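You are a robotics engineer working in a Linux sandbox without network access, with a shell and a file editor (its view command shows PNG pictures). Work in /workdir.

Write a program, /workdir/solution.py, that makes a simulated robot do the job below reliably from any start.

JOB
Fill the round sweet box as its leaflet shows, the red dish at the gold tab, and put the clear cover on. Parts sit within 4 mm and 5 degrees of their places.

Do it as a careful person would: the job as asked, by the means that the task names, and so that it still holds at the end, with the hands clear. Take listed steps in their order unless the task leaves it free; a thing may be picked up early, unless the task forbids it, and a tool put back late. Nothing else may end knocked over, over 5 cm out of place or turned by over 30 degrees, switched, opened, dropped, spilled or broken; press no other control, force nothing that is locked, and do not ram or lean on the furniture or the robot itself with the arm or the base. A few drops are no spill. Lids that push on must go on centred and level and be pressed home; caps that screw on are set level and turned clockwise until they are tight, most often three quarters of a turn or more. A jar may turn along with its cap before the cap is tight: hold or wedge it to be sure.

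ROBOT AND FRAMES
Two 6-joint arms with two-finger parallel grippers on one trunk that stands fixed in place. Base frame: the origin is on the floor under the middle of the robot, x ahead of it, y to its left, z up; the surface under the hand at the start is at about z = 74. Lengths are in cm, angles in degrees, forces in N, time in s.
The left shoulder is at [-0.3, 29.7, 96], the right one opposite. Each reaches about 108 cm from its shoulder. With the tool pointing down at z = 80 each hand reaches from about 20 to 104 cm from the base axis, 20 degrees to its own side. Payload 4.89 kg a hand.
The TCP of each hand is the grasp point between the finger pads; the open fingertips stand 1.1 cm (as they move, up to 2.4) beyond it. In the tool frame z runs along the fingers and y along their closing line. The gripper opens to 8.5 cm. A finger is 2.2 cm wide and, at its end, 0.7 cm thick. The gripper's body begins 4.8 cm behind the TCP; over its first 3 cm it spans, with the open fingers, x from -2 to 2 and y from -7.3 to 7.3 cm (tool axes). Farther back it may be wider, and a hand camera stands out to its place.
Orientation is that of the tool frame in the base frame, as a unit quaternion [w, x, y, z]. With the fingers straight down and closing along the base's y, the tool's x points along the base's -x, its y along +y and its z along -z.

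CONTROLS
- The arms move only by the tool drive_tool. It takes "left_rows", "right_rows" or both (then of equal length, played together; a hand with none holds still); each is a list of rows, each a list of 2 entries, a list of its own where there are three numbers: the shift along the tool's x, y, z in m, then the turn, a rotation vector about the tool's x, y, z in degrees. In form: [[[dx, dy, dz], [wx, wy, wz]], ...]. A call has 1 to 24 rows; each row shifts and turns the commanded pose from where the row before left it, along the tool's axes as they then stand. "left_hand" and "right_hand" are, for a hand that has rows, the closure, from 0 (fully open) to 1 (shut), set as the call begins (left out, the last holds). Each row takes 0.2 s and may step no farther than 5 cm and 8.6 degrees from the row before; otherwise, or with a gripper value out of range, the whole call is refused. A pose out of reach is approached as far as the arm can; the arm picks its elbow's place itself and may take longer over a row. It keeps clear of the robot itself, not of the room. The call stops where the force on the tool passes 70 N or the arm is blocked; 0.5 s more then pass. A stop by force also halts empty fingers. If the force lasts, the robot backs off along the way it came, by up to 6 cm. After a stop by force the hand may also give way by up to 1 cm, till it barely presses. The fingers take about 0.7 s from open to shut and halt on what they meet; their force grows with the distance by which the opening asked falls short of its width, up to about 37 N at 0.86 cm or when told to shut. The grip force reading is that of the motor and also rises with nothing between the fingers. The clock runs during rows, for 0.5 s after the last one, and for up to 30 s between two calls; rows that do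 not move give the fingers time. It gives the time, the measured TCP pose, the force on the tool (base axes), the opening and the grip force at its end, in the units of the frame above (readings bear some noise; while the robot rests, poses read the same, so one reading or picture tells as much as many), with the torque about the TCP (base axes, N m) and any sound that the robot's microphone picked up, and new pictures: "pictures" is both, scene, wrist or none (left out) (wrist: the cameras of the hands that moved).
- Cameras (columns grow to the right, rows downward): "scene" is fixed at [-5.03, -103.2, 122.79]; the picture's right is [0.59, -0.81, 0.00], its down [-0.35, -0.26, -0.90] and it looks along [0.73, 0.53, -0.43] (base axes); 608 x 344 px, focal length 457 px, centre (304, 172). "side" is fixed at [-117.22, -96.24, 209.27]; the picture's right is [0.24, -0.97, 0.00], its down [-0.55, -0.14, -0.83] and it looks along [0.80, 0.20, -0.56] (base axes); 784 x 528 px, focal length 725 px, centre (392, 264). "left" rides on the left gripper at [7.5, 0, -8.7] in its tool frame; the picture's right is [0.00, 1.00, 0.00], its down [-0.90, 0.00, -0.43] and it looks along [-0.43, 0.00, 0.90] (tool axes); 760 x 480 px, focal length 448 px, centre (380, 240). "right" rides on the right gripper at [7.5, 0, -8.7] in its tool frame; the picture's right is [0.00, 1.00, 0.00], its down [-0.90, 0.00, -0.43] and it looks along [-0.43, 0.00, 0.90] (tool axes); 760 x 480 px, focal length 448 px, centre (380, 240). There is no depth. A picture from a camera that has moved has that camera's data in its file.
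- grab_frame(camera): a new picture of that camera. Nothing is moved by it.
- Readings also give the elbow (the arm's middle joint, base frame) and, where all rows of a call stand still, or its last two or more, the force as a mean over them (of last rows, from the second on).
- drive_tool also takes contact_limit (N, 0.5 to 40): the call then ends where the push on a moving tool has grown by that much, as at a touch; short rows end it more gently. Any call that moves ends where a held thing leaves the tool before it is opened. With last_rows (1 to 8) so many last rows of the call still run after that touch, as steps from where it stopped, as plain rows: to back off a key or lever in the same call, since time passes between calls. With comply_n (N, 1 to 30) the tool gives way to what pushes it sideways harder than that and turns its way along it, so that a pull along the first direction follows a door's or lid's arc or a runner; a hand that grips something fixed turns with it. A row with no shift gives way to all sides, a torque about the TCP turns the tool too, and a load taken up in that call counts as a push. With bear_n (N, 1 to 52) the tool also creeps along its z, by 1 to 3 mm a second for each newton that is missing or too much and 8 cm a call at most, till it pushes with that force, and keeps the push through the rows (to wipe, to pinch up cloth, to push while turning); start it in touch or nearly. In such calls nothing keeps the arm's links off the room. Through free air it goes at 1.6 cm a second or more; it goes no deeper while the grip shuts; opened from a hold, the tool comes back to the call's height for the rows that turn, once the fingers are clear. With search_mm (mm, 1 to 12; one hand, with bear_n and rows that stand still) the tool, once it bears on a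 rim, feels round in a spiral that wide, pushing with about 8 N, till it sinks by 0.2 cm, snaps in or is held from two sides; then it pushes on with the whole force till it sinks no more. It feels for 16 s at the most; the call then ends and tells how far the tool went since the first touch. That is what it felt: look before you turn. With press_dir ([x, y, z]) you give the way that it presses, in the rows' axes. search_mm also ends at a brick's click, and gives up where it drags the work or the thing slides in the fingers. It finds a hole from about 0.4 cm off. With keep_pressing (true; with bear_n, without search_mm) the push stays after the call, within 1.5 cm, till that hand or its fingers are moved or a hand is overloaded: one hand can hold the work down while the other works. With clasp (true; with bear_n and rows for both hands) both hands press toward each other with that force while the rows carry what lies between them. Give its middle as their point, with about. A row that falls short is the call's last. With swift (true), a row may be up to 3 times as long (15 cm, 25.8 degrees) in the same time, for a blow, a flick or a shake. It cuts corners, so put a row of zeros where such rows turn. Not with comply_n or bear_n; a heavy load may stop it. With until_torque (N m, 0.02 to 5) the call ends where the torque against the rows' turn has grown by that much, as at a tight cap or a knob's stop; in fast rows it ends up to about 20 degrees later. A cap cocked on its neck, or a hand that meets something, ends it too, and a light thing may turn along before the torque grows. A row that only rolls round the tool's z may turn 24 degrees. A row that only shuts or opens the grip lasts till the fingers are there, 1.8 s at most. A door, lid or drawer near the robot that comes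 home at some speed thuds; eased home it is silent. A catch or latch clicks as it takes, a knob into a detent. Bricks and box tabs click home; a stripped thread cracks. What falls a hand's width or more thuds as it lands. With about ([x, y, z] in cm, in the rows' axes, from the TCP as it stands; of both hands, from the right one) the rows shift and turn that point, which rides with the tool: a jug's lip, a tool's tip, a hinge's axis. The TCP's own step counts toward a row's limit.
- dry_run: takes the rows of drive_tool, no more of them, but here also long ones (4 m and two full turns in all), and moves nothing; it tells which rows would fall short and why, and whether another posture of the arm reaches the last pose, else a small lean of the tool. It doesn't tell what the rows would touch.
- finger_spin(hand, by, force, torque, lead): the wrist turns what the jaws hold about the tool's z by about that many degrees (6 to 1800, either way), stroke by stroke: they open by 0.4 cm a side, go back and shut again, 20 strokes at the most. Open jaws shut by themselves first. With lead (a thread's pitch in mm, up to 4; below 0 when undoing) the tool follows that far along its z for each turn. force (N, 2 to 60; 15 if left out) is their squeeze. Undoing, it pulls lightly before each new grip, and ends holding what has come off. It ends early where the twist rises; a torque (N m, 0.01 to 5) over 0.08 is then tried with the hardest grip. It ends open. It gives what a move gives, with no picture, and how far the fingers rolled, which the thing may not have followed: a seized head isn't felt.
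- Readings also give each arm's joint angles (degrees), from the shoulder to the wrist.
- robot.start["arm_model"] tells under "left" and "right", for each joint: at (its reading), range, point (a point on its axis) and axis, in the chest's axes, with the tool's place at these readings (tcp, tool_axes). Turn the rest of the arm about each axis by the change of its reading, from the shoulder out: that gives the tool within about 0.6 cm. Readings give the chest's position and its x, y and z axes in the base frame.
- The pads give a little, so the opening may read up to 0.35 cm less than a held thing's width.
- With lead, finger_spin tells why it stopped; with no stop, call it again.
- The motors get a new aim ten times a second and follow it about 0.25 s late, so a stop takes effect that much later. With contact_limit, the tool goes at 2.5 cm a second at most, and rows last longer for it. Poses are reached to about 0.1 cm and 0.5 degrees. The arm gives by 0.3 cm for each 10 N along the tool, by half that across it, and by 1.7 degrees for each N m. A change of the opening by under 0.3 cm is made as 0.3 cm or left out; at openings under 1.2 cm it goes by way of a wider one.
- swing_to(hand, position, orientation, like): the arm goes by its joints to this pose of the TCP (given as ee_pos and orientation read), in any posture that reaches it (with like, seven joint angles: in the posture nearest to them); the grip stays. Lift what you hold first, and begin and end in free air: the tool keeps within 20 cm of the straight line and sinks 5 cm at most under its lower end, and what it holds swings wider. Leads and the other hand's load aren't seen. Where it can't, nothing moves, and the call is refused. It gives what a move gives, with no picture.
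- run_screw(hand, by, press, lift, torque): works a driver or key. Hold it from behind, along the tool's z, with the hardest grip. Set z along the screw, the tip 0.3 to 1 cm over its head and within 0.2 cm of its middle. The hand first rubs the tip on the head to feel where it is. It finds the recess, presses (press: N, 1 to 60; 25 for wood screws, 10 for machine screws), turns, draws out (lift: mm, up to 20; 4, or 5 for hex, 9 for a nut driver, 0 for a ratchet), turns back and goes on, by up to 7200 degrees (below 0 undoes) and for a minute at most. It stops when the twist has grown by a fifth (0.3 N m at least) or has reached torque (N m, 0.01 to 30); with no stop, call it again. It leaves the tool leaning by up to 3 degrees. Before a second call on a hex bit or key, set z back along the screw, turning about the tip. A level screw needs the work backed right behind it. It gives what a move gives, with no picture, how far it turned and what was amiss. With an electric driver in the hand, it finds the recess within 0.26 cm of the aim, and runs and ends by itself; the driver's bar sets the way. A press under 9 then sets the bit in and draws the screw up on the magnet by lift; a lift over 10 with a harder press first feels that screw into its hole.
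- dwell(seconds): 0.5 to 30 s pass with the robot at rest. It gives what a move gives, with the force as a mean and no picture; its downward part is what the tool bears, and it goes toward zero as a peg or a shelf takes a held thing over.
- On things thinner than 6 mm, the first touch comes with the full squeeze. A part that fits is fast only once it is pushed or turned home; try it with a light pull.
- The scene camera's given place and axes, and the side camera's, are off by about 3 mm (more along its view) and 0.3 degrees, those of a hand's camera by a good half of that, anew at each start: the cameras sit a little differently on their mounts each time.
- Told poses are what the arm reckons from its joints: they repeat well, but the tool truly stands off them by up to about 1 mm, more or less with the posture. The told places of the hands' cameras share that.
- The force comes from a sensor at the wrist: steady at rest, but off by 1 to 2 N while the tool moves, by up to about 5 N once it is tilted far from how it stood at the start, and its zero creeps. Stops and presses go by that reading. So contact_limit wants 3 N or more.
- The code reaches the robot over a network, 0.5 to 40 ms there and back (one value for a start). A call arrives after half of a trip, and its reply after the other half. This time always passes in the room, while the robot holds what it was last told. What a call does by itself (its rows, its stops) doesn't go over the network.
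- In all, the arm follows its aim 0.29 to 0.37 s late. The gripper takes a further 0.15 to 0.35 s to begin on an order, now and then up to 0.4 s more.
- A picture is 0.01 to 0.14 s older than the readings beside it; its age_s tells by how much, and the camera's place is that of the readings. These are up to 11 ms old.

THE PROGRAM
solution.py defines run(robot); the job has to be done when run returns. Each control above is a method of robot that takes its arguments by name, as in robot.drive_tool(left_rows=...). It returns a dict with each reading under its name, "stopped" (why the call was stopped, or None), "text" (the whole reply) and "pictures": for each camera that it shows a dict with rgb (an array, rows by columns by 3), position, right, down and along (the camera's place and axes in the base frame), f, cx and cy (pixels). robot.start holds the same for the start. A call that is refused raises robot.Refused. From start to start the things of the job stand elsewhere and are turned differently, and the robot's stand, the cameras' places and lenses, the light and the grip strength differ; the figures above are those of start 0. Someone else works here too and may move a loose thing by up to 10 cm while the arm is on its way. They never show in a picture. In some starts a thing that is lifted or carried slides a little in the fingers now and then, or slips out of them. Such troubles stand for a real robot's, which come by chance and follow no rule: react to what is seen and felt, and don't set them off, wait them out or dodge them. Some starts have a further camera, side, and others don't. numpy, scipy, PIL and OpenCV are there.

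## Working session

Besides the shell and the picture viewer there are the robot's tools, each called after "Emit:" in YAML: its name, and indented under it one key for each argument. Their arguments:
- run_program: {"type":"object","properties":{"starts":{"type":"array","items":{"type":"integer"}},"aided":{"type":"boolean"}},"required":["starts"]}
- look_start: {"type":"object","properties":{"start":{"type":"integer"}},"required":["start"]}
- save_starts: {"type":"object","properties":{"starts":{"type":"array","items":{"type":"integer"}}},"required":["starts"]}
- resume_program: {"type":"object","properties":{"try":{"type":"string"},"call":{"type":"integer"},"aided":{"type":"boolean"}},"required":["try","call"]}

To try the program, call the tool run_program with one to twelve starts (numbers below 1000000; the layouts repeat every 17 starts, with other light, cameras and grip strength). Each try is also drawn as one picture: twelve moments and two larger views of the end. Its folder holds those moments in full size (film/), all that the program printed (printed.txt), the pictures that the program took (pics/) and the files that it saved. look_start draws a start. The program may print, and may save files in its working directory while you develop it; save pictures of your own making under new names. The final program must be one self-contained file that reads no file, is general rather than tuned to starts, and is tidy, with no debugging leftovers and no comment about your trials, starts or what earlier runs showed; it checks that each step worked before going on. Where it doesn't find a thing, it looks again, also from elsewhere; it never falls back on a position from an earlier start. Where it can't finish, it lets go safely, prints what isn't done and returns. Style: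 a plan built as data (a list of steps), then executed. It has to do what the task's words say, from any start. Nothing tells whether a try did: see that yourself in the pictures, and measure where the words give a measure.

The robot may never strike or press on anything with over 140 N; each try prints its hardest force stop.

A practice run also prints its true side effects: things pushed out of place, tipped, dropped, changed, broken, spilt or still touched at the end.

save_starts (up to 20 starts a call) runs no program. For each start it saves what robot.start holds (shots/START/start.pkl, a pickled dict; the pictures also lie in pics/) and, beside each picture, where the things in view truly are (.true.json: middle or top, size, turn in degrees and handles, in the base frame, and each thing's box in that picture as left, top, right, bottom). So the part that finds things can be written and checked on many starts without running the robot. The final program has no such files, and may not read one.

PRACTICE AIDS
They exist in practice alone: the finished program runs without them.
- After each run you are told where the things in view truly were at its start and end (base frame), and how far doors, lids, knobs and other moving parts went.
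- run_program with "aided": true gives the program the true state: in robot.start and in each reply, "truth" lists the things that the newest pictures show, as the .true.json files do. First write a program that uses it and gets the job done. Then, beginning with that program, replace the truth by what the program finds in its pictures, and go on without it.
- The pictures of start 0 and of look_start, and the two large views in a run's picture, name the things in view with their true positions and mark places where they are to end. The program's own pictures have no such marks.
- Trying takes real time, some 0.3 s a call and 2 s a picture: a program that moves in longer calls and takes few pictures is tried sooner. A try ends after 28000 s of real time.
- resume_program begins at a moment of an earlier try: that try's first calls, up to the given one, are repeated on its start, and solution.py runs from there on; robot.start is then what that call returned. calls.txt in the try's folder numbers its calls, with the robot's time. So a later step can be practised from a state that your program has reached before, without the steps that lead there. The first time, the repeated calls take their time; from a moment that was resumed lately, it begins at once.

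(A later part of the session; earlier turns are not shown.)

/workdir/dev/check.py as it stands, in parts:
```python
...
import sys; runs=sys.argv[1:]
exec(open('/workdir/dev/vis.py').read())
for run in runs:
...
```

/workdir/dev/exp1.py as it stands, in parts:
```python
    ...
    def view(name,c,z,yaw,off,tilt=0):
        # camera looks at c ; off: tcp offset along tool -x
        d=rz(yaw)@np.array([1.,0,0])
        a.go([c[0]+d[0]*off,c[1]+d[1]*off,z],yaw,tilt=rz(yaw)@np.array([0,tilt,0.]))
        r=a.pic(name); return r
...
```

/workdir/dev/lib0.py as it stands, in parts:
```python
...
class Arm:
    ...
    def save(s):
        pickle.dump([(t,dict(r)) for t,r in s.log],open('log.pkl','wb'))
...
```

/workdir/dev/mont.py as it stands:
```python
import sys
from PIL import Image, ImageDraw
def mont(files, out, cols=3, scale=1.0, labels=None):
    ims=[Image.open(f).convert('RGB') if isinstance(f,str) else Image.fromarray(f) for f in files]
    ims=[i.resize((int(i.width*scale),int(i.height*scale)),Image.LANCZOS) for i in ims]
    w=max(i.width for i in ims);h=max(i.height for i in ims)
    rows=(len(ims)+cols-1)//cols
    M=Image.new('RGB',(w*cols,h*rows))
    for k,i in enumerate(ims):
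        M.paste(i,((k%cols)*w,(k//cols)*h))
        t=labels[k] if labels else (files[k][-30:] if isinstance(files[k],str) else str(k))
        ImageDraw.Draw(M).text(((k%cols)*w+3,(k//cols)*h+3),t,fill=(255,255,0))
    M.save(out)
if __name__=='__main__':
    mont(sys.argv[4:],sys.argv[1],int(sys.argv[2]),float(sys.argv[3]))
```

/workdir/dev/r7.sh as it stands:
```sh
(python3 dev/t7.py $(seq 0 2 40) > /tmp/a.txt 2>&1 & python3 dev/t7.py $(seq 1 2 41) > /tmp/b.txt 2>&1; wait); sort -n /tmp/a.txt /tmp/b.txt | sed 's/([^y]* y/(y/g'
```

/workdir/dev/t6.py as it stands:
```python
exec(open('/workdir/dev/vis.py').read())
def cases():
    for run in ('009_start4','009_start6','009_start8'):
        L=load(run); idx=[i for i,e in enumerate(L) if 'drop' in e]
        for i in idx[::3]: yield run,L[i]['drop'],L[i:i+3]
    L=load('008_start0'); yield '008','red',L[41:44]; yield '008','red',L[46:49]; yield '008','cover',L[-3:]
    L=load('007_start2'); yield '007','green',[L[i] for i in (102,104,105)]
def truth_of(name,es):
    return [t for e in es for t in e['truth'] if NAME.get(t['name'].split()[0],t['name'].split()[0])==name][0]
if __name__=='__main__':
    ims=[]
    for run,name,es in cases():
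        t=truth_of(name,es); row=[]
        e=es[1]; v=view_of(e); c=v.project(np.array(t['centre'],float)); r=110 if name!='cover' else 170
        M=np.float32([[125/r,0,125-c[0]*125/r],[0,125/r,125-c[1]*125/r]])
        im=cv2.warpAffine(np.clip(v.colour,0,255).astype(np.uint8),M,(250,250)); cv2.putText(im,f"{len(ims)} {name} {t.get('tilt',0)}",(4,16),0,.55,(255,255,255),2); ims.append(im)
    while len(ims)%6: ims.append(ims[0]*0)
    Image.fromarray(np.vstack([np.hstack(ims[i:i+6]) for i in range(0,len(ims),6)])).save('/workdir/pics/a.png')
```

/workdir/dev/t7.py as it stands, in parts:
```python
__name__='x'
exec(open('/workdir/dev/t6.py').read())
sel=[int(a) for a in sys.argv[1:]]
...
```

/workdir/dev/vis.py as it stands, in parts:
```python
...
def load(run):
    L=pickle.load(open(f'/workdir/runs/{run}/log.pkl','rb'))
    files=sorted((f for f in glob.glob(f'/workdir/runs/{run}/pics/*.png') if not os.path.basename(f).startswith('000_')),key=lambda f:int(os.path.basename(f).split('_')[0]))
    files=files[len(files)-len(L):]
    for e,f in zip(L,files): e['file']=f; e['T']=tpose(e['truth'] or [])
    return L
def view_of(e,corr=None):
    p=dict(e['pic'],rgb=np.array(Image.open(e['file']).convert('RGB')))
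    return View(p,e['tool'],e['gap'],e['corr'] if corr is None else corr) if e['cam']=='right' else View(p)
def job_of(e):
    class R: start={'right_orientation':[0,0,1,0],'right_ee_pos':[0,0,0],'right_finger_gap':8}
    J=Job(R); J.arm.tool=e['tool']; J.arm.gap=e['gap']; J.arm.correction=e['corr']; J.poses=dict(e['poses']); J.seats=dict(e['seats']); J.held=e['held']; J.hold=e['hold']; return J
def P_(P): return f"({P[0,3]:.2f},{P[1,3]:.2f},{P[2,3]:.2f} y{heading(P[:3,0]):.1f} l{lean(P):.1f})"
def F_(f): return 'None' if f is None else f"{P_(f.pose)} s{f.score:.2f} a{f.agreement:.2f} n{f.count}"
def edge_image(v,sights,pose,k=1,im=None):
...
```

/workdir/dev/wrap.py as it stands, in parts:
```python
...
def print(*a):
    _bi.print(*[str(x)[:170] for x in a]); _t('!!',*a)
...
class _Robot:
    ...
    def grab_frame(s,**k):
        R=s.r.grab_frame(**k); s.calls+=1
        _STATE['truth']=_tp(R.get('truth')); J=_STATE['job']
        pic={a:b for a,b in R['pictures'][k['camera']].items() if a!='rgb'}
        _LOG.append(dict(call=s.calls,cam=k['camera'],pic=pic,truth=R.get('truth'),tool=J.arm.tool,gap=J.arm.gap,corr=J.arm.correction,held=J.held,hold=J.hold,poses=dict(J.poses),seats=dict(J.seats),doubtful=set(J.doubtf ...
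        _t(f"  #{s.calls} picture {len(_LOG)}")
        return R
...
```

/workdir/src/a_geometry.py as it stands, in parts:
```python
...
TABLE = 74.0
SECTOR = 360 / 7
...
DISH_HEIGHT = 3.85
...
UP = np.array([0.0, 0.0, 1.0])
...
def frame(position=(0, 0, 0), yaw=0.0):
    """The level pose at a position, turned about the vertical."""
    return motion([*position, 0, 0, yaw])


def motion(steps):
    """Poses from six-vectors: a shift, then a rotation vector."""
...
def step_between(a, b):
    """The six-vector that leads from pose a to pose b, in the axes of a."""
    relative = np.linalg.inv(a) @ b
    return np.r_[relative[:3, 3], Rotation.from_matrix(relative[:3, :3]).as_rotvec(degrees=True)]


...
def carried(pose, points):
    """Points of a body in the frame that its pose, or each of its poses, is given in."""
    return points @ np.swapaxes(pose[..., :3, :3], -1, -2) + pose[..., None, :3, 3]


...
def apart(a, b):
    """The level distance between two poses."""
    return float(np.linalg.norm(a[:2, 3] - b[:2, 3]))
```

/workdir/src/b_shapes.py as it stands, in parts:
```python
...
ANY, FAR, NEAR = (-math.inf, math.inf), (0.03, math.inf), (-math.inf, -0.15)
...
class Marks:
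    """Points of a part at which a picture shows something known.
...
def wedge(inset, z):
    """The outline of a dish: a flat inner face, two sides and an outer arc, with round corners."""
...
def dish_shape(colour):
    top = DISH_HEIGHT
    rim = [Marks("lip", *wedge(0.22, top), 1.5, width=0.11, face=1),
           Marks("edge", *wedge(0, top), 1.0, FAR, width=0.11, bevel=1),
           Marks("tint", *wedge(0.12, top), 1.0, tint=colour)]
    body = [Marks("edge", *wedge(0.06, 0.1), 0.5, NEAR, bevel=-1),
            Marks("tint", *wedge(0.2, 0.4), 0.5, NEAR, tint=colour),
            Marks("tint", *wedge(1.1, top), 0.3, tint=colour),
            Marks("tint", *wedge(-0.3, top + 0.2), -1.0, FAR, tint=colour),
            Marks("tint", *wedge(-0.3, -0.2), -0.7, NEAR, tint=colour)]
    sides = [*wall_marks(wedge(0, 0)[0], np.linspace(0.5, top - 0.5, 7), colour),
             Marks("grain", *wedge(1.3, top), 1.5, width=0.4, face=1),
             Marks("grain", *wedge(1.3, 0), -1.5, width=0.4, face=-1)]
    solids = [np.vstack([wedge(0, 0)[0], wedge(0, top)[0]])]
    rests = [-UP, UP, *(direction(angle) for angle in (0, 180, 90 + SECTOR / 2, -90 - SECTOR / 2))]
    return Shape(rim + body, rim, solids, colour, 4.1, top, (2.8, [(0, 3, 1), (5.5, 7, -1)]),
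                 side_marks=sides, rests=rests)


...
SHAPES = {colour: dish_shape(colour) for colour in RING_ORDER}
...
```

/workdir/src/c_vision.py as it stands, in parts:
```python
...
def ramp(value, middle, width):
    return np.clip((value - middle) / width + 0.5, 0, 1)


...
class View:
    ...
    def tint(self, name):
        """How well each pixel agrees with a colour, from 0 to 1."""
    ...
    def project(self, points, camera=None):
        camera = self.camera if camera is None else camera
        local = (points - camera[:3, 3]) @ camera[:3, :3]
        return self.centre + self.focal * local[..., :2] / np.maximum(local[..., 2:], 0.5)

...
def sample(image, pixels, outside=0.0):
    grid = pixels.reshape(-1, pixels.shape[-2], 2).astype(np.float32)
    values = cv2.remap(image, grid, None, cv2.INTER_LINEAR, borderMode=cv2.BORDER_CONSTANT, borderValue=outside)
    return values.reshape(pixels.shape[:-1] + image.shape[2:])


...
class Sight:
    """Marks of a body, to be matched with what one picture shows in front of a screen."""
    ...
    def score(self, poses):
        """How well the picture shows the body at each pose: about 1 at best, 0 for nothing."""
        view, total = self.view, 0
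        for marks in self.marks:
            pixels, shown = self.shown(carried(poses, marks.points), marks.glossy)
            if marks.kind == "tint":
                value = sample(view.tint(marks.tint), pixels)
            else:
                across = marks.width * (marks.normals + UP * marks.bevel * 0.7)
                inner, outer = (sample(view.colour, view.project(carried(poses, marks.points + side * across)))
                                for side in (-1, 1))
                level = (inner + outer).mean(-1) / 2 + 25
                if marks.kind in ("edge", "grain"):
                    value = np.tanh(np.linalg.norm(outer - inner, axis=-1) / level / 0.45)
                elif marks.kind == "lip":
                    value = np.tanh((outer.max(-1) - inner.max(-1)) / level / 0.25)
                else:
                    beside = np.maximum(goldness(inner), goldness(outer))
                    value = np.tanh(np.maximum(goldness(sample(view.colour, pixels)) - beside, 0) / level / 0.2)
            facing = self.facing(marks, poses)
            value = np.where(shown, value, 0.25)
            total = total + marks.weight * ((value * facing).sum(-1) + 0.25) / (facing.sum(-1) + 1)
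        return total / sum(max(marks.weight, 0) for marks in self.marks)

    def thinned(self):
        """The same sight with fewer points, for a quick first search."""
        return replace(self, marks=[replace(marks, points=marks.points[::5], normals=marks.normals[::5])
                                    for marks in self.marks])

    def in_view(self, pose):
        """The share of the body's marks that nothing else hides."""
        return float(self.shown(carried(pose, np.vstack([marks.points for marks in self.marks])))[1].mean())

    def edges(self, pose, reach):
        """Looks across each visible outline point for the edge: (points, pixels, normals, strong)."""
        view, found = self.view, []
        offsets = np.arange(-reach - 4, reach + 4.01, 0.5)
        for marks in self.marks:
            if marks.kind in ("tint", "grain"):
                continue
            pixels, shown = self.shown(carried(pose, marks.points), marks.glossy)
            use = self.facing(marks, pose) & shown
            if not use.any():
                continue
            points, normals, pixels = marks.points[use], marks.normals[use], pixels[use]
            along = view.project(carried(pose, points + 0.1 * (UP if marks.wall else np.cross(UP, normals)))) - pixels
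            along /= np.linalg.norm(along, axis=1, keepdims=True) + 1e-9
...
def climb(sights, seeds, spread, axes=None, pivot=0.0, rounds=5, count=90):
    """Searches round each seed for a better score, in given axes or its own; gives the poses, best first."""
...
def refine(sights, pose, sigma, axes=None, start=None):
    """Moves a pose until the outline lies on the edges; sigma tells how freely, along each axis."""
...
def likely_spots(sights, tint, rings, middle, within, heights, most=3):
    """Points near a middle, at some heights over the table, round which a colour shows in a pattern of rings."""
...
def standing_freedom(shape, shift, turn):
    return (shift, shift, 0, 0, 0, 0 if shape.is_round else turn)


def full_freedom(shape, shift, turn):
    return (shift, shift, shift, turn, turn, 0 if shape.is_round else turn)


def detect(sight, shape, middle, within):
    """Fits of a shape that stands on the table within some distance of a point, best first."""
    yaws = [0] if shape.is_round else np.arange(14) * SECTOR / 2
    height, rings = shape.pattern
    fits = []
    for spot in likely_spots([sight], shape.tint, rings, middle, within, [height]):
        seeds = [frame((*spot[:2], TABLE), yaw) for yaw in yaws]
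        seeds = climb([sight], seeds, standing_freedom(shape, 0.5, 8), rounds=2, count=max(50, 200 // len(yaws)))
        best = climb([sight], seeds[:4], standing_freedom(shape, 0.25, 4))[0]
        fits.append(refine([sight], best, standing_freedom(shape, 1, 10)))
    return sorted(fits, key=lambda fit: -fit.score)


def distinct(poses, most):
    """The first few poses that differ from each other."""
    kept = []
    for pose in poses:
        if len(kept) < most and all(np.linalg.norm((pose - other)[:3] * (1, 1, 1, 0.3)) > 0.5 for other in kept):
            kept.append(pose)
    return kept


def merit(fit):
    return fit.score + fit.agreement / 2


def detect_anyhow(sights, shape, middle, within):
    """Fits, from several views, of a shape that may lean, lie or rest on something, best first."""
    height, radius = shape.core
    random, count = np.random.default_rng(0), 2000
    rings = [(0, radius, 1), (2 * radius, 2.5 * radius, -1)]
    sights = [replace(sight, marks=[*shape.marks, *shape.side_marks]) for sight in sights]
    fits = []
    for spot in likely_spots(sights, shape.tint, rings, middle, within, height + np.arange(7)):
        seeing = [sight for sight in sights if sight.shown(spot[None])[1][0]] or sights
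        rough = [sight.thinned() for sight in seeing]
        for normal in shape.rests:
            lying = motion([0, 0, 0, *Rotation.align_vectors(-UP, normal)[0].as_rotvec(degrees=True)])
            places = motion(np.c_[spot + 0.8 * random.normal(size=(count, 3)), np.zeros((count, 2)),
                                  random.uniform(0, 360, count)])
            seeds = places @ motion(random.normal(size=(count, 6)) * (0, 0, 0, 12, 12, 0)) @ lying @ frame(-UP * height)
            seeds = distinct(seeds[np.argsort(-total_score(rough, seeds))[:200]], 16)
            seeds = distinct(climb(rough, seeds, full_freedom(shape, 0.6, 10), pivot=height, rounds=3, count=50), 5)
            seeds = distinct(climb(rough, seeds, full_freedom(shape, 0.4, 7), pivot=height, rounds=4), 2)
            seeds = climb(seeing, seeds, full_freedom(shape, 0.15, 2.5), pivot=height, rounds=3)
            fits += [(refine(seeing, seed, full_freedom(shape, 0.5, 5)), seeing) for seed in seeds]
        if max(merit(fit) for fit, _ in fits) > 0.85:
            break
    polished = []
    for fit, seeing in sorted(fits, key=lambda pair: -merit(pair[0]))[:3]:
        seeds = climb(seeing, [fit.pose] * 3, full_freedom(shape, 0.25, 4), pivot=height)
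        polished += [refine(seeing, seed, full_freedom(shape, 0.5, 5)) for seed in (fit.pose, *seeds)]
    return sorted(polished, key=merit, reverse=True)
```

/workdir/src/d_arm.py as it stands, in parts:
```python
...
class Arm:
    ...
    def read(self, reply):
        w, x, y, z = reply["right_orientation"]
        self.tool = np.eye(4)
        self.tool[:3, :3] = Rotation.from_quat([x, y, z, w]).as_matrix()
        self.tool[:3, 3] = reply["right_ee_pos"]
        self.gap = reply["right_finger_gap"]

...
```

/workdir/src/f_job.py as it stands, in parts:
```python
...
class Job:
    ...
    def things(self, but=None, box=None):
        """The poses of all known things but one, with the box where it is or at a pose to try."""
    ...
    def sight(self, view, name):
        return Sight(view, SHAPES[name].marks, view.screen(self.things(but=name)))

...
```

```bash
cd /workdir && for s in 9 10; do grep -A5 '== put the pink' runs/011_start$s/trace.txt | grep -v '  #' | cut -c1-150; grep -h 'detect pink' runs/011_start$s/trace.txt | cut -c1-120; done; cat > dev/t5.py <<'E'
exec(open('/workdir/dev/vis.py').read())
def crop(v,c,r,im=None,n=250):
    c=v.project(np.array(c,float)); k=n/2/r
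    return cv2.warpAffine(np.clip(v.colour,0,255).astype(np.uint8) if im is None else im,np.float32([[k,0,n/2-c[0]*k],[0,k,n/2-c[1]*k]]),(n,n))
L=load('011_start7'); es=[e for e in L if 'examine' in e['where'] and 'red' in e['doubtful']][:6]
row1=[crop(view_of(e),(49.6,-48.7,76.8),80) for e in es]
row2=[]
for run in ('011_start9','011_start10'):
    L=load(run); i=[i for i,e in enumerate(L) if 'examine' in e['where'] and not e['doubtful'] and 'red' in e['seats']][0]
    e=L[i-1]; v=view_of(e); J=job_of(e); c=e['T']['pink'][:3,3]+UP*2
    row2+=[crop(v,c,150),crop(v,c,150,np.repeat((v.tint('pink')*255).astype(np.uint8)[...,None],3,2)),crop(v,c,150,edge_image(v,[J.sight(v,'pink')],refine([J.sight(v,'pink')],e['T']['pink'],(1,1,0,0,0,5)).pose))]
Image.fromarray(np.vstack([np.hstack(row1),np.hstack(row2)])).save('/workdir/pics/a.png')
E
python3 dev/t5.py
```

```text
== put the pink dish in cpu 40
    grasp pink grip 0 pitch 0 lean 0
    detect pink (68.84,-36.96,74.00 y-12.9 l0.0) s0.50 a0.59 n71 v1.00  T[-0.36, -0.06, 0.0] 129.1
    detect pink (69.27,-36.84,74.00 y-141.9 l0.0) s0.59 a0.80 n101 v1.00  T[0.07, 0.06, 0.0] 0.1
    detect pink (69.13,-36.78,74.00 y-141.8 l0.0) s0.64 a0.84 n102 v0.98  T[-0.07, 0.12, 0.0] 0.2
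    detect pink (69.22,-36.85,74.00 y-141.4 l0.0) s0.72 a1.00 n110 v1.00  T[0.02, 0.05, 0.0] 0.6
    detect pink (69.06,-36.81,74.00 y-141.9 l0.0) s0.54 a0.81 n86 v0.88  T[-0.14, 0.09, 0.0] 0.1
    detect pink (68.84,-36.96,74.00 y-12.9 l0.0) s0.50 a0.59 n71 v1.00  T[-0.36, -0.06, 0.0] 129.1
== put the pink dish in cpu 37
    grasp pink grip 0 pitch 0 lean 0
    detect pink (71.80,-37.76,74.00 y-78.6 l0.0) s0.56 a0.55 n69 v1.00  T[0.2, 0.34, 0.0] -127.6
    detect pink (71.79,-38.05,74.00 y49.9 l0.0) s0.58 a0.82 n98 v1.00  T[0.19, 0.05, 0.0] 0.9
    detect pink (71.80,-38.08,74.00 y47.9 l0.0) s0.41 a0.75 n55 v0.69  T[0.2, 0.02, 0.0] -1.1
    detect pink (71.71,-38.04,74.00 y49.1 l0.0) s0.70 a0.94 n113 v1.00  T[0.11, 0.06, 0.0] 0.1
    detect pink (70.53,-37.22,74.00 y-14.9 l0.0) s0.22 a0.68 n36 v0.40  T[-1.07, 0.88, 0.0] -63.9
    detect pink (71.80,-37.76,74.00 y-78.6 l0.0) s0.56 a0.55 n69 v1.00  T[0.2, 0.34, 0.0] -127.6
```

View /workdir/pics/a.png

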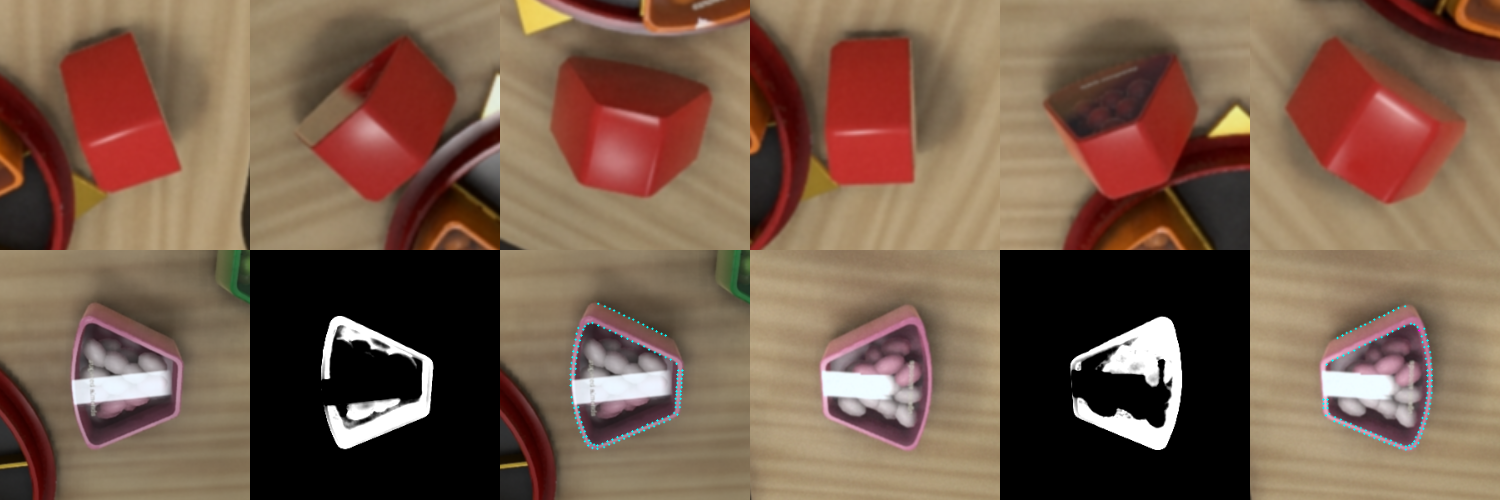

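```bash
cd /workdir && cat > dev/t5.py <<'E'
exec(open('/workdir/dev/vis.py').read())
L=load('011_start7'); es=[e for e in L if 'examine' in e['where'] and 'red' in e['doubtful']][:6]
sh=SHAPES['red']; flip=frame(UP*DISH_HEIGHT)@motion([0,0,0,180,0,0])
for e3 in (es[:3],es[3:]):
    J=job_of(e3[0]); vs=[view_of(e) for e in e3]; S=[J.sight(v,'red') for v in vs]
    f=detect_anyhow(S,sh,J.poses['red'][:3,3],20)[0]
    S=[replace(s,marks=[*sh.marks,*sh.side_marks]) for s in S]
    for P in (f.pose,f.pose@flip):
        g=refine(S,P,full_freedom(sh,.5,5)); print(F_(g))
        for s in S: print('   ',' '.join(f"{m.kind[:2]}{m.weight:+.1f}:{(Sight(s.view,[replace(m,weight=1)],s.screen).score(g.pose[None])[0]):.2f}" for m in s.marks))
E
python3 dev/t5.py
```

```text
(47.85,-47.92,76.85 y-163.2 l90.4) s0.57 a0.90 n271
    li+1.5:0.25 ed+1.0:0.78 ti+1.0:0.90 ed+0.5:0.75 ti+0.5:0.98 ti+0.3:0.99 ti-1.0:0.01 ti-0.7:0.01 ed+1.0:0.79 ti+1.0:0.95 ti-1.0:0.02 gr+1.5:0.25 gr-1.5:0.25
    li+1.5:0.25 ed+1.0:0.82 ti+1.0:0.86 ed+0.5:0.75 ti+0.5:0.54 ti+0.3:0.99 ti-1.0:0.14 ti-0.7:0.01 ed+1.0:0.73 ti+1.0:0.82 ti-1.0:0.02 gr+1.5:0.25 gr-1.5:0.27
    li+1.5:0.55 ed+1.0:0.69 ti+1.0:0.58 ed+0.5:0.87 ti+0.5:0.98 ti+0.3:0.96 ti-1.0:0.01 ti-0.7:0.01 ed+1.0:0.73 ti+1.0:0.95 ti-1.0:0.02 gr+1.5:0.18 gr-1.5:0.25
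(51.37,-49.74,76.81 y-141.7 l89.8) s0.53 a0.84 n253
    li+1.5:0.25 ed+1.0:0.74 ti+1.0:0.45 ed+0.5:0.81 ti+0.5:0.97 ti+0.3:0.56 ti-1.0:0.01 ti-0.7:0.01 ed+1.0:0.79 ti+1.0:0.95 ti-1.0:0.02 gr+1.5:0.25 gr-1.5:0.25
    li+1.5:0.08 ed+1.0:0.73 ti+1.0:0.57 ed+0.5:0.88 ti+0.5:0.97 ti+0.3:0.39 ti-1.0:0.01 ti-0.7:0.21 ed+1.0:0.75 ti+1.0:0.84 ti-1.0:0.02 gr+1.5:0.27 gr-1.5:0.25
    li+1.5:0.25 ed+1.0:0.87 ti+1.0:0.92 ed+0.5:0.75 ti+0.5:0.91 ti+0.3:0.99 ti-1.0:0.01 ti-0.7:0.01 ed+1.0:0.73 ti+1.0:0.95 ti-1.0:0.02 gr+1.5:0.25 gr-1.5:0.17
(51.33,-49.79,76.82 y-67.5 l90.1) s0.50 a0.82 n257
    li+1.5:0.25 ed+1.0:0.65 ti+1.0:0.24 ed+0.5:0.82 ti+0.5:0.97 ti+0.3:0.11 ti-1.0:0.01 ti-0.7:0.01 ed+1.0:0.79 ti+1.0:0.95 ti-1.0:0.02 gr+1.5:0.25 gr-1.5:0.25
    li+1.5:0.59 ed+1.0:0.40 ti+1.0:0.61 ed+0.5:0.84 ti+0.5:0.89 ti+0.3:0.52 ti-1.0:0.01 ti-0.7:0.60 ed+1.0:0.56 ti+1.0:0.73 ti-1.0:0.02 gr+1.5:0.43 gr-1.5:0.25
    li+1.5:0.25 ed+1.0:0.83 ti+1.0:0.94 ed+0.5:0.42 ti+0.5:0.28 ti+0.3:0.99 ti-1.0:0.01 ti-0.7:0.01 ed+1.0:0.59 ti+1.0:0.95 ti-1.0:0.02 gr+1.5:0.25 gr-1.5:0.15
(47.81,-47.98,76.80 y-154.4 l90.4) s0.46 a0.74 n233
    li+1.5:0.25 ed+1.0:0.78 ti+1.0:0.89 ed+0.5:0.68 ti+0.5:0.98 ti+0.3:0.99 ti-1.0:0.01 ti-0.7:0.01 ed+1.0:0.79 ti+1.0:0.95 ti-1.0:0.02 gr+1.5:0.25 gr-1.5:0.25
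    li+1.5:0.25 ed+1.0:0.82 ti+1.0:0.81 ed+0.5:0.42 ti+0.5:0.30 ti+0.3:0.99 ti-1.0:0.52 ti-0.7:0.01 ed+1.0:0.55 ti+1.0:0.72 ti-1.0:0.02 gr+1.5:0.25 gr-1.5:0.38
    li+1.5:0.11 ed+1.0:0.40 ti+1.0:0.52 ed+0.5:0.83 ti+0.5:0.98 ti+0.3:0.19 ti-1.0:0.01 ti-0.7:0.01 ed+1.0:0.56 ti+1.0:0.95 ti-1.0:0.02 gr+1.5:0.11 gr-1.5:0.25
```

```bash
cd /workdir && python3 - <<'E'
def sub(f,a,b,n=1):
    s=open(f).read(); assert s.count(a)>=1,(f,a); open(f,'w').write(s.replace(a,b) if n==0 else s.replace(a,b,n))
def between(f,a,b,new):
    s=open(f).read(); i=s.index(a); j=s.index(b,i); open(f,'w').write(s[:i]+new+s[j:])
f='src/b_shapes.py'
sub(f,"""Marks("tint", *wedge(0.12, top), 1.0, tint=colour)""","""Marks("tint", *wedge(0.12, top), 1.0, tint=colour, face=1)""")
sub(f,"""Marks("tint", *wedge(1.1, top), 0.3, tint=colour)""","""Marks("tint", *wedge(1.1, top), 0.3, tint=colour, face=1)""")
sub(f,"""             Marks("grain", *wedge(1.3, top)""","""             Marks("tint", *wedge(0.2, top - 0.5), 0.5, FAR, tint=colour),
             Marks("tint", *wedge(1.1, 0), 1.2, tint=colour, face=-1),
             Marks("grain", *wedge(1.3, top)""")
f='src/c_vision.py'
between(f,"def detect(sight","def detect_anyhow",'''def distinct(poses, most):
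    """The first few poses that differ from each other."""
    kept = []
    for pose in poses:
        if len(kept) < most and all(np.linalg.norm((pose - other)[:3] * (1, 1, 1, 0.3)) > 0.5 for other in kept):
            kept.append(pose)
    return kept


def merit(fit):
    return fit.score + fit.agreement / 2


def detect(sight, shape, middle, within):
    """Fits of a shape that stands on the table within some distance of a point, best first."""
    yaws = np.zeros(6) if shape.is_round else np.arange(21) * SECTOR / 3
    height, rings = shape.pattern
    fits = []
    for spot in likely_spots([sight], shape.tint, rings, middle, within, [height]):
        seeds = [frame((*spot[:2], TABLE), yaw) for yaw in yaws]
        seeds = climb([sight.thinned()], seeds, standing_freedom(shape, 0.8, 8), rounds=3, count=70)
        seeds = climb([sight], distinct(seeds, 5), standing_freedom(shape, 0.25, 4), rounds=4, count=60)
        fits += [refine([sight], seed, standing_freedom(shape, 1, 10)) for seed in distinct(seeds, 2)]
    return sorted(fits, key=merit, reverse=True)


''')
f='dev/t6.py'
sub(f,"""def truth_of""","""    for run in ('010_start7','011_start7','011_start9'):
        L=load(run); es=[e for e in L if 'examine' in e['where']]
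        for i in range(0,len(es),3):
            n=list(es[i]['doubtful'])
            if n and truth_of(n[0],es[i:i+3]).get('tilt',0)>40: yield run,n[0],es[i:i+3]
def truth_of""")
E
sh dev/r7.sh | cut -c1-110
cat > dev/t8.py <<'E'
# level detection on all logged survey and close pictures
exec(open('/workdir/dev/vis.py').read())
for run in sys.argv[1:]:
    L=load(run); bad=[]; good=[]; miss=[]; t0=time.time()
    for i,e in enumerate(L):
        close='look_closely' in e['where']
        if not (close or 'find_parts' in e['where']): continue
        v=view_of(e); J=job_of(e)
        names=[min((n for n in e['poses'] if n!='box'),key=lambda n:apart(e['poses'][n],e['tool']))] if close else [n for n in SHAPES if n!='box']
        for n in names:
            f=J.spot(v,n,e['poses'][n][:3,3] if close else e['poses']['box'][:3,3],14 if close else 60); T=e['T'].get(n)
            if f is None:
                if close or (T is not None and J.sight(v,n).in_view(T)>.95): miss.append((i,n,'close' if close else ''))
            elif T is None or apart(f.pose,T)>.6 or (not SHAPES[n].is_round and abs(step_between(f.pose,T)[5])>5): bad.append((i,n,F_(f)))
            else: good.append((close,f.score,f.agreement))
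    g=np.array(good); print(run,len(g),'close min',g[g[:,0]==1,1:].min(0).round(2),'far min',g[g[:,0]==0,1:].min(0).round(2),'miss',miss,'bad',bad,f'{time.time()-t0:.0f}s',flush=True)
E
(python3 dev/t8.py 008_start0 009_start4 009_start6 009_start8 > /tmp/a.txt 2>&1 & python3 dev/t8.py 010_start5 011_start7 011_start9 011_start10 > /tmp/b.txt 2>&1; wait); cat /tmp/a.txt /tmp/b.txt
```

```text
0 orange 20 OK  0.07 (y-17.1 l20.3) s0.73 a0.93 n372 | next (y-16.8 l159.4) s0.48 a0.84 n159  9s
1 red 90 OK  0.19 (y126.9 l90.2) s0.48 a0.82 n188 | next (y21.9 l93.2) s0.45 a0.72 n214 good 9s
2 yellow 90 OK  0.18 (y12.8 l89.9) s0.50 a0.77 n243 | next (y-0.3 l90.2) s0.45 a0.76 n238 good 9s
3 green 90 OK  0.09 (y105.6 l89.9) s0.54 a0.92 n288 | next (y105.8 l90.2) s0.45 a0.82 n312 good 9s
4 cover 14 OK  0.11 (y-112.1 l14.0) s0.78 a0.96 n355 | next   1s
5 yellow 0 OK  0.10 (y-117.9 l0.4) s0.68 a0.88 n338 | next (y-117.6 l176.0) s0.47 a0.79 n147  9s
6 green 0 OK  0.10 (y83.2 l0.3) s0.66 a0.94 n376 | next   9s
7 pot 90 OK  0.23 (y107.2 l93.2) s0.54 a0.61 n161 | next (y-116.4 l83.5) s0.48 a0.58 n210  7s
8 orange 90 OK  0.14 (y96.6 l90.0) s0.45 a0.80 n214 | next (y96.4 l85.4) s0.41 a0.43 n100 good 19s
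9 blue 5 OK  0.12 (y-22.3 l4.6) s0.68 a0.94 n338 | next (y-22.2 l174.2) s0.41 a0.83 n155  9s
10 cover 8 OK  0.21 (y91.9 l8.4) s0.75 a0.98 n325 | next   1s
11 blue 90 OK  0.07 (y-70.7 l89.3) s0.47 a0.91 n150 | next (y109.5 l94.9) s0.40 a0.63 n112 good 8s
12 yellow 61 OK  0.15 (y-60.2 l61.1) s0.55 a0.81 n365 | next (y51.0 l61.1) s0.42 a0.63 n283 good 8s
13 pot 0 OK  0.18 (y22.1 l0.3) s0.80 a0.95 n305 | next (y157.2 l179.7) s0.63 a0.67 n157  4s
14 pink 90 BAD 0.58 (y-18.2 l129.5) s0.42 a0.39 n62 | next (y-10.9 l119.1) s0.35 a0.45 n84  19s
15 red 90 OK  0.09 (y90.3 l89.8) s0.50 a0.92 n225 | next (y90.6 l90.2) s0.46 a0.82 n314 good 8s
16 cover 8 OK  0.14 (y-87.2 l7.9) s0.80 a0.97 n313 | next   1s
17 red 0 OK  0.16 (y-44.6 l0.1) s0.51 a0.97 n304 | next (y-45.5 l28.7) s0.46 a0.47 n186  8s
18 red 0 OK  0.12 (y-46.3 l0.4) s0.52 a0.96 n305 | next (y-47.6 l22.4) s0.47 a0.49 n193  9s
19 cover 0 BAD 0.70 (y89.5 l7.0) s0.41 a0.63 n45 | next (y-177.3 l25.3) s0.38 a0.53 n35  1s
20 green 9 OK  0.05 (y127.9 l9.7) s0.65 a0.79 n306 | next (y1.5 l10.8) s0.52 a0.47 n183 good 9s
21 orange 90 OK  0.18 (y155.5 l89.5) s0.51 a0.76 n174 | next (y160.7 l91.9) s0.45 a0.73 n202 good 8s
22 red 90 OK  0.12 (y-159.7 l90.4) s0.50 a0.90 n271 | next (y-137.2 l89.8) s0.50 a0.85 n254 good 9s
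23 red 90 OK  0.20 (y-83.9 l90.1) s0.45 a0.82 n258 | next (y-148.9 l90.3) s0.41 a0.75 n237 good 8s
24 orange 58 OK  0.12 (y-78.4 l58.2) s0.56 a0.82 n300 | next (y-2.4 l91.9) s0.42 a0.33 n87  9s
25 green 90 OK  0.07 (y145.6 l90.0) s0.50 a0.85 n204 | next (y114.9 l90.3) s0.51 a0.83 n261 good 8s
008_start0 27 close min [0.62 0.95] far min [0.53 0.71] miss [] bad [] 16s
009_start4 24 close min [0.49 0.83] far min [0.52 0.63] miss [] bad [] 13s
009_start6 28 close min [0.77 0.98] far min [0.45 0.62] miss [(8, 'purple', 'close')] bad [] 17s
009_start8 20 close min [0.75 0.91] far min [0.51 0.7 ] miss [] bad [] 10s
010_start5 25 close min [0.75 0.96] far min [0.59 0.71] miss [] bad [] 14s
011_start7 29 close min [0.7  0.92] far min [0.58 0.67] miss [] bad [] 16s
011_start9 31 close min [0.71 0.92] far min [0.54 0.65] miss [] bad [] 16s
011_start10 31 close min [0.74 0.92] far min [0.53 0.67] miss [] bad [] 17s
```

```bash
cd /workdir && grep -n -B2 -A6 'picture 9$' runs/009_start6/trace.txt | cut -c1-140; cat > dev/t9.py <<'E'
__name__='x'
exec(open('/workdir/dev/t6.py').read())
out={}
for k,(run,name,es) in enumerate(cases()):
    if k%2!=int(sys.argv[1]) or name in('pot','cover'): continue
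    t=truth_of(name,es)
    if t.get('tilt',0)<40: continue
    J=job_of(es[0]); vs=[view_of(e) for e in es]
    f=detect_anyhow([J.sight(v,name) for v in vs],SHAPES[name],J.things()[name][:3,3],20)[0]
    out[k]=(name,es,f.pose)
pickle.dump(out,open(f'/tmp/side{sys.argv[1]}.pkl','wb'))
E
python3 dev/t9.py 0 & python3 dev/t9.py 1; wait
cat > dev/t10.py <<'E'
exec(open('/workdir/dev/vis.py').read())
D={**pickle.load(open('/tmp/side0.pkl','rb')),**pickle.load(open('/tmp/side1.pkl','rb'))}
tiles=[]
for k in sorted(D):
    name,es,P=D[k]
    for e in es:
        v=view_of(e); c=carried(np.linalg.inv(P),v.camera[None,:3,3])[0]
        for z,lab in ((DISH_HEIGHT,'top'),(0,'bot')):
            el=math.degrees(math.atan2((c[2]-z)*(1 if z else -1),np.hypot(*c[:2])))
            if el<5: continue
            g=np.stack(np.meshgrid(np.linspace(-3.2,3.2,110),np.linspace(-4,4,137)),-1); px=v.project(carried(P,np.dstack([g,0*g[...,0]+z])))
            im=np.clip(sample(v.colour,px),0,255).astype(np.uint8)
            pts=np.vstack([wedge(i,z)[0] for i in (.6,1.0,1.4,1.8)]); q=v.project(carried(P,pts)); col=sample(v.colour,q); A=np.c_[pts[:,:2],np.ones(len(pts))]
            res=col-A@np.linalg.lstsq(A,col,rcond=None)[0]; r=np.median(np.linalg.norm(res,axis=1))/(col.mean()+25)
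            im=cv2.copyMakeBorder(im,30,0,0,6,0); cv2.putText(im,f'{k} {lab} {el:.0f}',(0,11),0,.42,(255,255,255),1); cv2.putText(im,f't{sample(v.tint(name),q).mean():.2f} r{r:.3f}',(0,25),0,.42,(255,255,255),1); tiles.append(im)
while len(tiles)%12: tiles.append(tiles[0]*0)
Image.fromarray(np.vstack([np.hstack(tiles[i:i+12]) for i in range(0,len(tiles),12)])).save('/workdir/pics/a.png')
E
python3 dev/t10.py
```

```text
62-  #20 t66.0 n18  p[84.28, -53.14, 95.21] q6 -37.6 F[0.0, -0.3, 0.1] g8.51 
63-  #21 t70.3 n18  p[94.83, -42.34, 86.47] q6 -138.8 F[-0.3, -0.2, 0.1] g8.51 
64:  #22 picture 9
65-    detect purple (94.74,-42.37,74.00 y-140.6 l0.0) s0.75 a0.94 n126 v1.00  T[0.04, -0.07, 0.0] 0.4
66-    offset purple [26.49, -7.23, -0.72, -0.0, -0.0, -172.84]
67-    grasp purple grip 0 pitch 0 lean 0
68-  #23 t72.4 n2 {'right_hand': 0.21126760563380276} p[94.83, -42.35, 86.48] q6 -138.8 F[-0.3, -0.3, 0.3] g6.71 
69-  #24 t74.1 n5  p[94.72, -42.42, 81.1] q6 -138.3 F[-0.1, 0.0, 0.2] g6.71 
70-  #25 t77.6 n14 {'contact_limit': 6} p[94.74, -42.41, 78.14] q6 -138.3 F[0.0, 0.0, 0.4] g6.71 
```

View /workdir/pics/a.png

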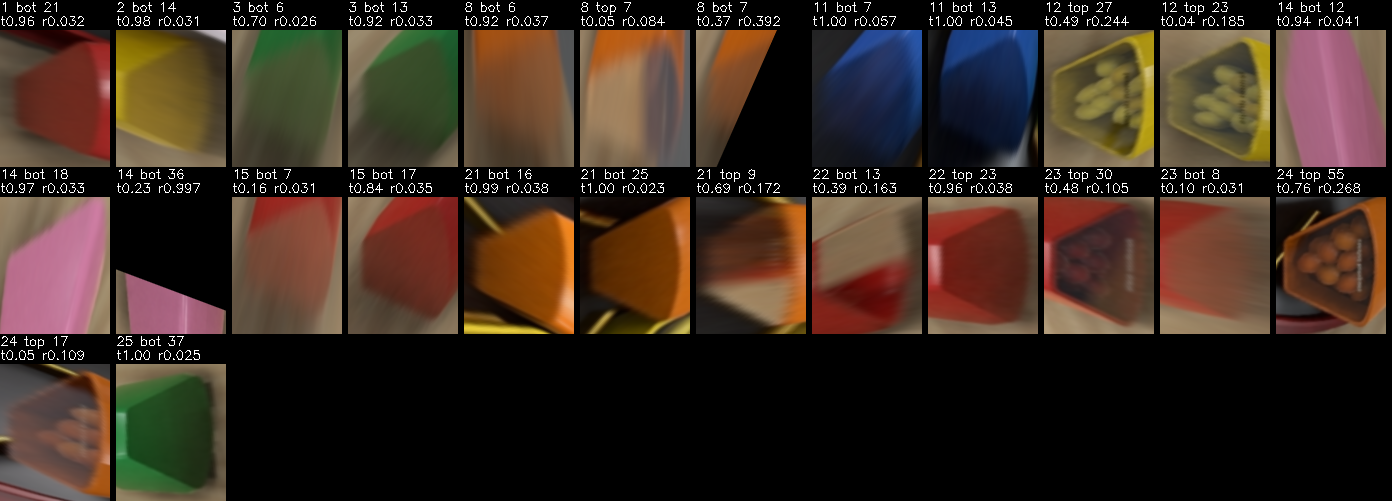

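```bash
cd /workdir && python3 - <<'E'
def sub(f,a,b,n=1):
    s=open(f).read(); assert s.count(a)>=1,(f,a); open(f,'w').write(s.replace(a,b) if n==0 else s.replace(a,b,n))
def between(f,a,b,new):
    s=open(f).read(); i=s.index(a); j=s.index(b,i) if b else len(s); open(f,'w').write(s[:i]+new+s[j:])
f='src/b_shapes.py'
between(f,"""             Marks("tint", *wedge(0.2, top - 0.5)""","    solids = [np.vstack([wedge","""             Marks("tint", *wedge(0.2, top - 0.5), 0.5, FAR, tint=colour),
             Marks("tint", *wedge(0.7, 0), 0.6, tint=colour, face=-1)]
""")
f='src/c_vision.py'
sub(f,'marks.kind in ("tint", "grain")','marks.kind == "tint"')
sub(f,'marks.kind in ("edge", "grain")','marks.kind == "edge"')
sub(f,"def detect_anyhow",'''def right_way_up(sights, pose):
    """A dish's pose, or the mirrored one if the sweets show at its bottom and the plain side at its lid."""
    face = np.vstack([wedge(inset, 0)[0] for inset in (0.6, 1.0, 1.4, 1.8)])
    plane = face + UP
    vote = 0
    for sight in sights:
        eye = np.linalg.inv(pose) @ sight.view.camera[:, 3]
        for z, sign in ((DISH_HEIGHT, 1), (0, -1)):
            slant = sign * (eye[2] - z) / np.linalg.norm(eye)
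            pixels, shown = sight.shown(carried(pose, face + UP * z))
            if slant > 0.08 and shown.mean() > 0.7:
                colour = sample(sight.view.colour, pixels)[shown]
                uneven = colour - plane[shown] @ np.linalg.lstsq(plane[shown], colour, rcond=None)[0]
                grain = np.median(np.linalg.norm(uneven, axis=1)) / (colour.mean() + 25)
                vote += sign * slant * (ramp(grain, 0.07, 0.07) - 0.5)
    return pose if vote >= 0 else pose @ motion([0, 0, DISH_HEIGHT, 180, 0, 0])


def detect_anyhow''')
between(f,"    polished = []",None,'''    polished = []
    for fit, seeing in sorted(fits, key=lambda pair: -merit(pair[0]))[:3]:
        pose = fit.pose if shape.is_round else right_way_up(seeing, fit.pose)
        seeds = climb(seeing, [pose] * 3, full_freedom(shape, 0.25, 4), pivot=height)
        polished += [refine(seeing, seed, full_freedom(shape, 0.5, 5)) for seed in (pose, *seeds)]
    return sorted(polished, key=merit, reverse=True)
''')
E
sh dev/r7.sh | cut -c1-110
cat > dev/t5.py <<'E'
exec(open('/workdir/dev/vis.py').read())
e=load('009_start6')[8]; v=view_of(e); J=job_of(e); s=J.sight(v,'purple')
print({n:round(apart(e['poses'][n],e['tool']),1) for n in e['poses']}, P_(e['T']['purple']))
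print(likely_spots([s],'purple',SHAPES['purple'].pattern[1],e['poses']['purple'][:3,3],14,[2.8]))
for f in detect(s,SHAPES['purple'],e['poses']['purple'][:3,3],14): print(F_(f))
print(s.score(e['T']['purple'][None]),s.thinned().score(e['T']['purple'][None]))
E
python3 dev/t5.py
```

```text
0 orange 20 OK  0.08 (y-17.1 l20.4) s0.83 a0.93 n374 | next   7s
1 red 90 OK  0.16 (y125.4 l90.2) s0.57 a0.83 n190 | next   7s
2 yellow 90 OK  0.18 (y12.1 l89.8) s0.59 a0.77 n243 | next (y-151.8 l90.8) s0.53 a0.69 n169  7s
3 green 90 OK  0.09 (y105.6 l89.9) s0.60 a0.92 n288 | next (y-74.3 l90.1) s0.49 a0.58 n222 good 7s
4 cover 14 OK  0.11 (y-112.1 l14.0) s0.78 a0.96 n355 | next   1s
5 yellow 0 OK  0.10 (y-117.9 l0.4) s0.76 a0.88 n338 | next (y116.6 l0.7) s0.59 a0.52 n189 good 7s
6 green 0 OK  0.10 (y83.2 l0.3) s0.74 a0.94 n376 | next   7s
7 pot 90 OK  0.23 (y107.2 l93.2) s0.54 a0.61 n161 | next (y-116.4 l83.5) s0.48 a0.58 n210  7s
8 orange 90 OK  0.14 (y96.6 l89.9) s0.52 a0.80 n214 | next   7s
9 blue 5 OK  0.12 (y-22.3 l4.8) s0.74 a0.94 n333 | next   7s
10 cover 8 OK  0.21 (y91.9 l8.4) s0.75 a0.98 n325 | next   1s
11 blue 90 OK  0.07 (y-70.7 l89.4) s0.54 a0.92 n151 | next (y-70.8 l91.2) s0.52 a0.82 n200 good 7s
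12 yellow 61 OK  0.15 (y-60.2 l61.1) s0.64 a0.81 n365 | next (y50.9 l61.1) s0.48 a0.64 n286 good 7s
13 pot 0 OK  0.18 (y22.1 l0.3) s0.80 a0.95 n305 | next (y157.2 l179.7) s0.63 a0.67 n157  4s
14 pink 90 OK  0.12 (y-24.6 l89.4) s0.42 a0.85 n179 | next (y-171.3 l97.1) s0.34 a0.55 n90  16s
15 red 90 OK  0.09 (y90.3 l89.8) s0.59 a0.92 n226 | next (y-89.4 l89.9) s0.51 a0.72 n183 good 7s
16 cover 8 OK  0.14 (y-87.2 l7.9) s0.80 a0.97 n313 | next   1s
17 red 0 OK  0.16 (y-44.6 l0.2) s0.57 a0.97 n304 | next (y-43.3 l23.3) s0.49 a0.52 n202  7s
18 red 0 OK  0.12 (y-46.3 l0.4) s0.57 a0.96 n304 | next (y-46.3 l19.9) s0.52 a0.64 n247  8s
19 cover 0 BAD 0.70 (y89.5 l7.0) s0.41 a0.63 n45 | next (y-177.3 l25.3) s0.38 a0.53 n35  1s
20 green 9 OK  0.05 (y127.9 l9.7) s0.72 a0.79 n306 | next (y128.6 l5.5) s0.66 a0.53 n209 good 7s
21 orange 90 OK  0.19 (y172.4 l89.5) s0.59 a0.76 n175 | next (y70.7 l89.8) s0.46 a0.59 n135  7s
22 red 90 OK  0.17 (y-144.2 l89.8) s0.59 a0.85 n254 | next (y-117.5 l89.8) s0.53 a0.65 n205 good 8s
23 red 90 OK  0.20 (y-61.2 l90.1) s0.53 a0.83 n260 | next (y63.5 l90.8) s0.48 a0.60 n187 good 8s
24 orange 58 OK  0.13 (y-78.4 l58.3) s0.66 a0.82 n298 | next   8s
25 green 90 OK  0.08 (y149.7 l90.1) s0.59 a0.85 n205 | next (y142.7 l89.9) s0.52 a0.68 n159 good 8s
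{'box': 33.8, 'yellow': 11.6, 'orange': 18.2, 'pink': 23.9, 'purple': 0.0, 'green': 34.3, 'pot': 32.0, 'red': 64.0, 'blue': 73.9, 'cover': 59.6} (94.70,-42.30,74.00 y-141.0 l0.0)
[array([ 94.65903801, -42.14357581,  76.8       ]), array([ 95.05903801, -46.14357581,  76.8       ]), array([ 98.65903801, -42.54357581,  76.8       ])]
(94.68,-42.62,74.00 y95.3 l0.0) s0.59 a0.40 n53
(94.20,-41.61,74.00 y-149.1 l0.0) s0.55 a0.38 n51
(95.56,-43.18,74.00 y48.9 l0.0) s0.35 a0.33 n44
(95.77,-43.38,74.00 y57.1 l0.0) s0.33 a0.28 n37
(93.27,-42.94,74.00 y141.2 l0.0) s0.37 a0.16 n17
(95.72,-42.44,74.00 y-67.5 l0.0) s0.31 a0.18 n24
[0.70285922] [0.68004763]
```

```bash
cd /workdir && cat > dev/t11.py <<'E'
exec(open('/workdir/dev/vis.py').read())
C=[]
for run in ('008_start0','009_start4','009_start6','009_start8','010_start5','011_start7','011_start9','011_start10')[int(sys.argv[1])::2]:
    for e in load(run):
        if 'look_closely' not in e['where']: continue
        n=min((n for n in e['poses'] if n!='box'),key=lambda n:apart(e['poses'][n],e['tool']))
        if n in('pot','cover') or n not in e['T']: continue
        v=view_of(e); v.tint(n); v.hue=v.saturation=v.value=None; s=job_of(e).sight(v,n); v.fingers=None
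        C.append((n,s,e['T'][n]))
def search(s,sh,spot,ny,thin,sp1,c1,r1,k,sp2,c2,r2,k2):
    seeds=[frame((*spot[:2],TABLE),y) for y in np.arange(ny)*360/ny]
    seeds=climb([s.thinned() if thin else s],seeds,standing_freedom(sh,*sp1),rounds=r1,count=c1)
    seeds=climb([s],seeds[:k],standing_freedom(sh,*sp2),rounds=r2,count=c2)
    return max((refine([s],q,standing_freedom(sh,1,10)) for q in distinct(seeds,k2)),key=merit)
rnd=np.random.default_rng(1); J=rnd.normal(size=(len(C),3,3))*.5
for cfg in [(14,0,(.5,8),50,2,4,(.25,4),90,5,1),(21,1,(.8,8),70,3,5,(.25,4),60,4,2),(21,1,(.5,6),150,4,6,(.3,4),90,5,2),(28,1,(.6,5),200,3,8,(.3,4),80,4,3),(42,1,(.6,4),120,4,8,(.2,3),50,4,3)]:
    t0=time.time(); bad=0
    for (n,s,T),js in zip(C,J):
        for j in js:
            f=search(s,SHAPES[n],T[:3,3]+j,*cfg); bad+=apart(f.pose,T)>.35 or abs(step_between(f.pose,T)[5])>3
    print(cfg,bad,'of',3*len(C),f'{(time.time()-t0)/3/len(C):.2f}s',flush=True)
E
(python3 dev/t11.py 0 > /tmp/a.txt 2>&1 & python3 dev/t11.py 1 > /tmp/b.txt 2>&1; wait); cat /tmp/a.txt /tmp/b.txt
```

```text
(14, 0, (0.5, 8), 50, 2, 4, (0.25, 4), 90, 5, 1) 4 of 96 0.22s
(21, 1, (0.8, 8), 70, 3, 5, (0.25, 4), 60, 4, 2) 1 of 96 0.18s
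(21, 1, (0.5, 6), 150, 4, 6, (0.3, 4), 90, 5, 2) 1 of 96 0.40s
(28, 1, (0.6, 5), 200, 3, 8, (0.3, 4), 80, 4, 3) 0 of 96 0.45s
(42, 1, (0.6, 4), 120, 4, 8, (0.2, 3), 50, 4, 3) 0 of 96 0.43s
(14, 0, (0.5, 8), 50, 2, 4, (0.25, 4), 90, 5, 1) 2 of 90 0.21s
(21, 1, (0.8, 8), 70, 3, 5, (0.25, 4), 60, 4, 2) 0 of 90 0.18s
(21, 1, (0.5, 6), 150, 4, 6, (0.3, 4), 90, 5, 2) 0 of 90 0.41s
(28, 1, (0.6, 5), 200, 3, 8, (0.3, 4), 80, 4, 3) 0 of 90 0.45s
(42, 1, (0.6, 4), 120, 4, 8, (0.2, 3), 50, 4, 3) 0 of 90 0.44s
```

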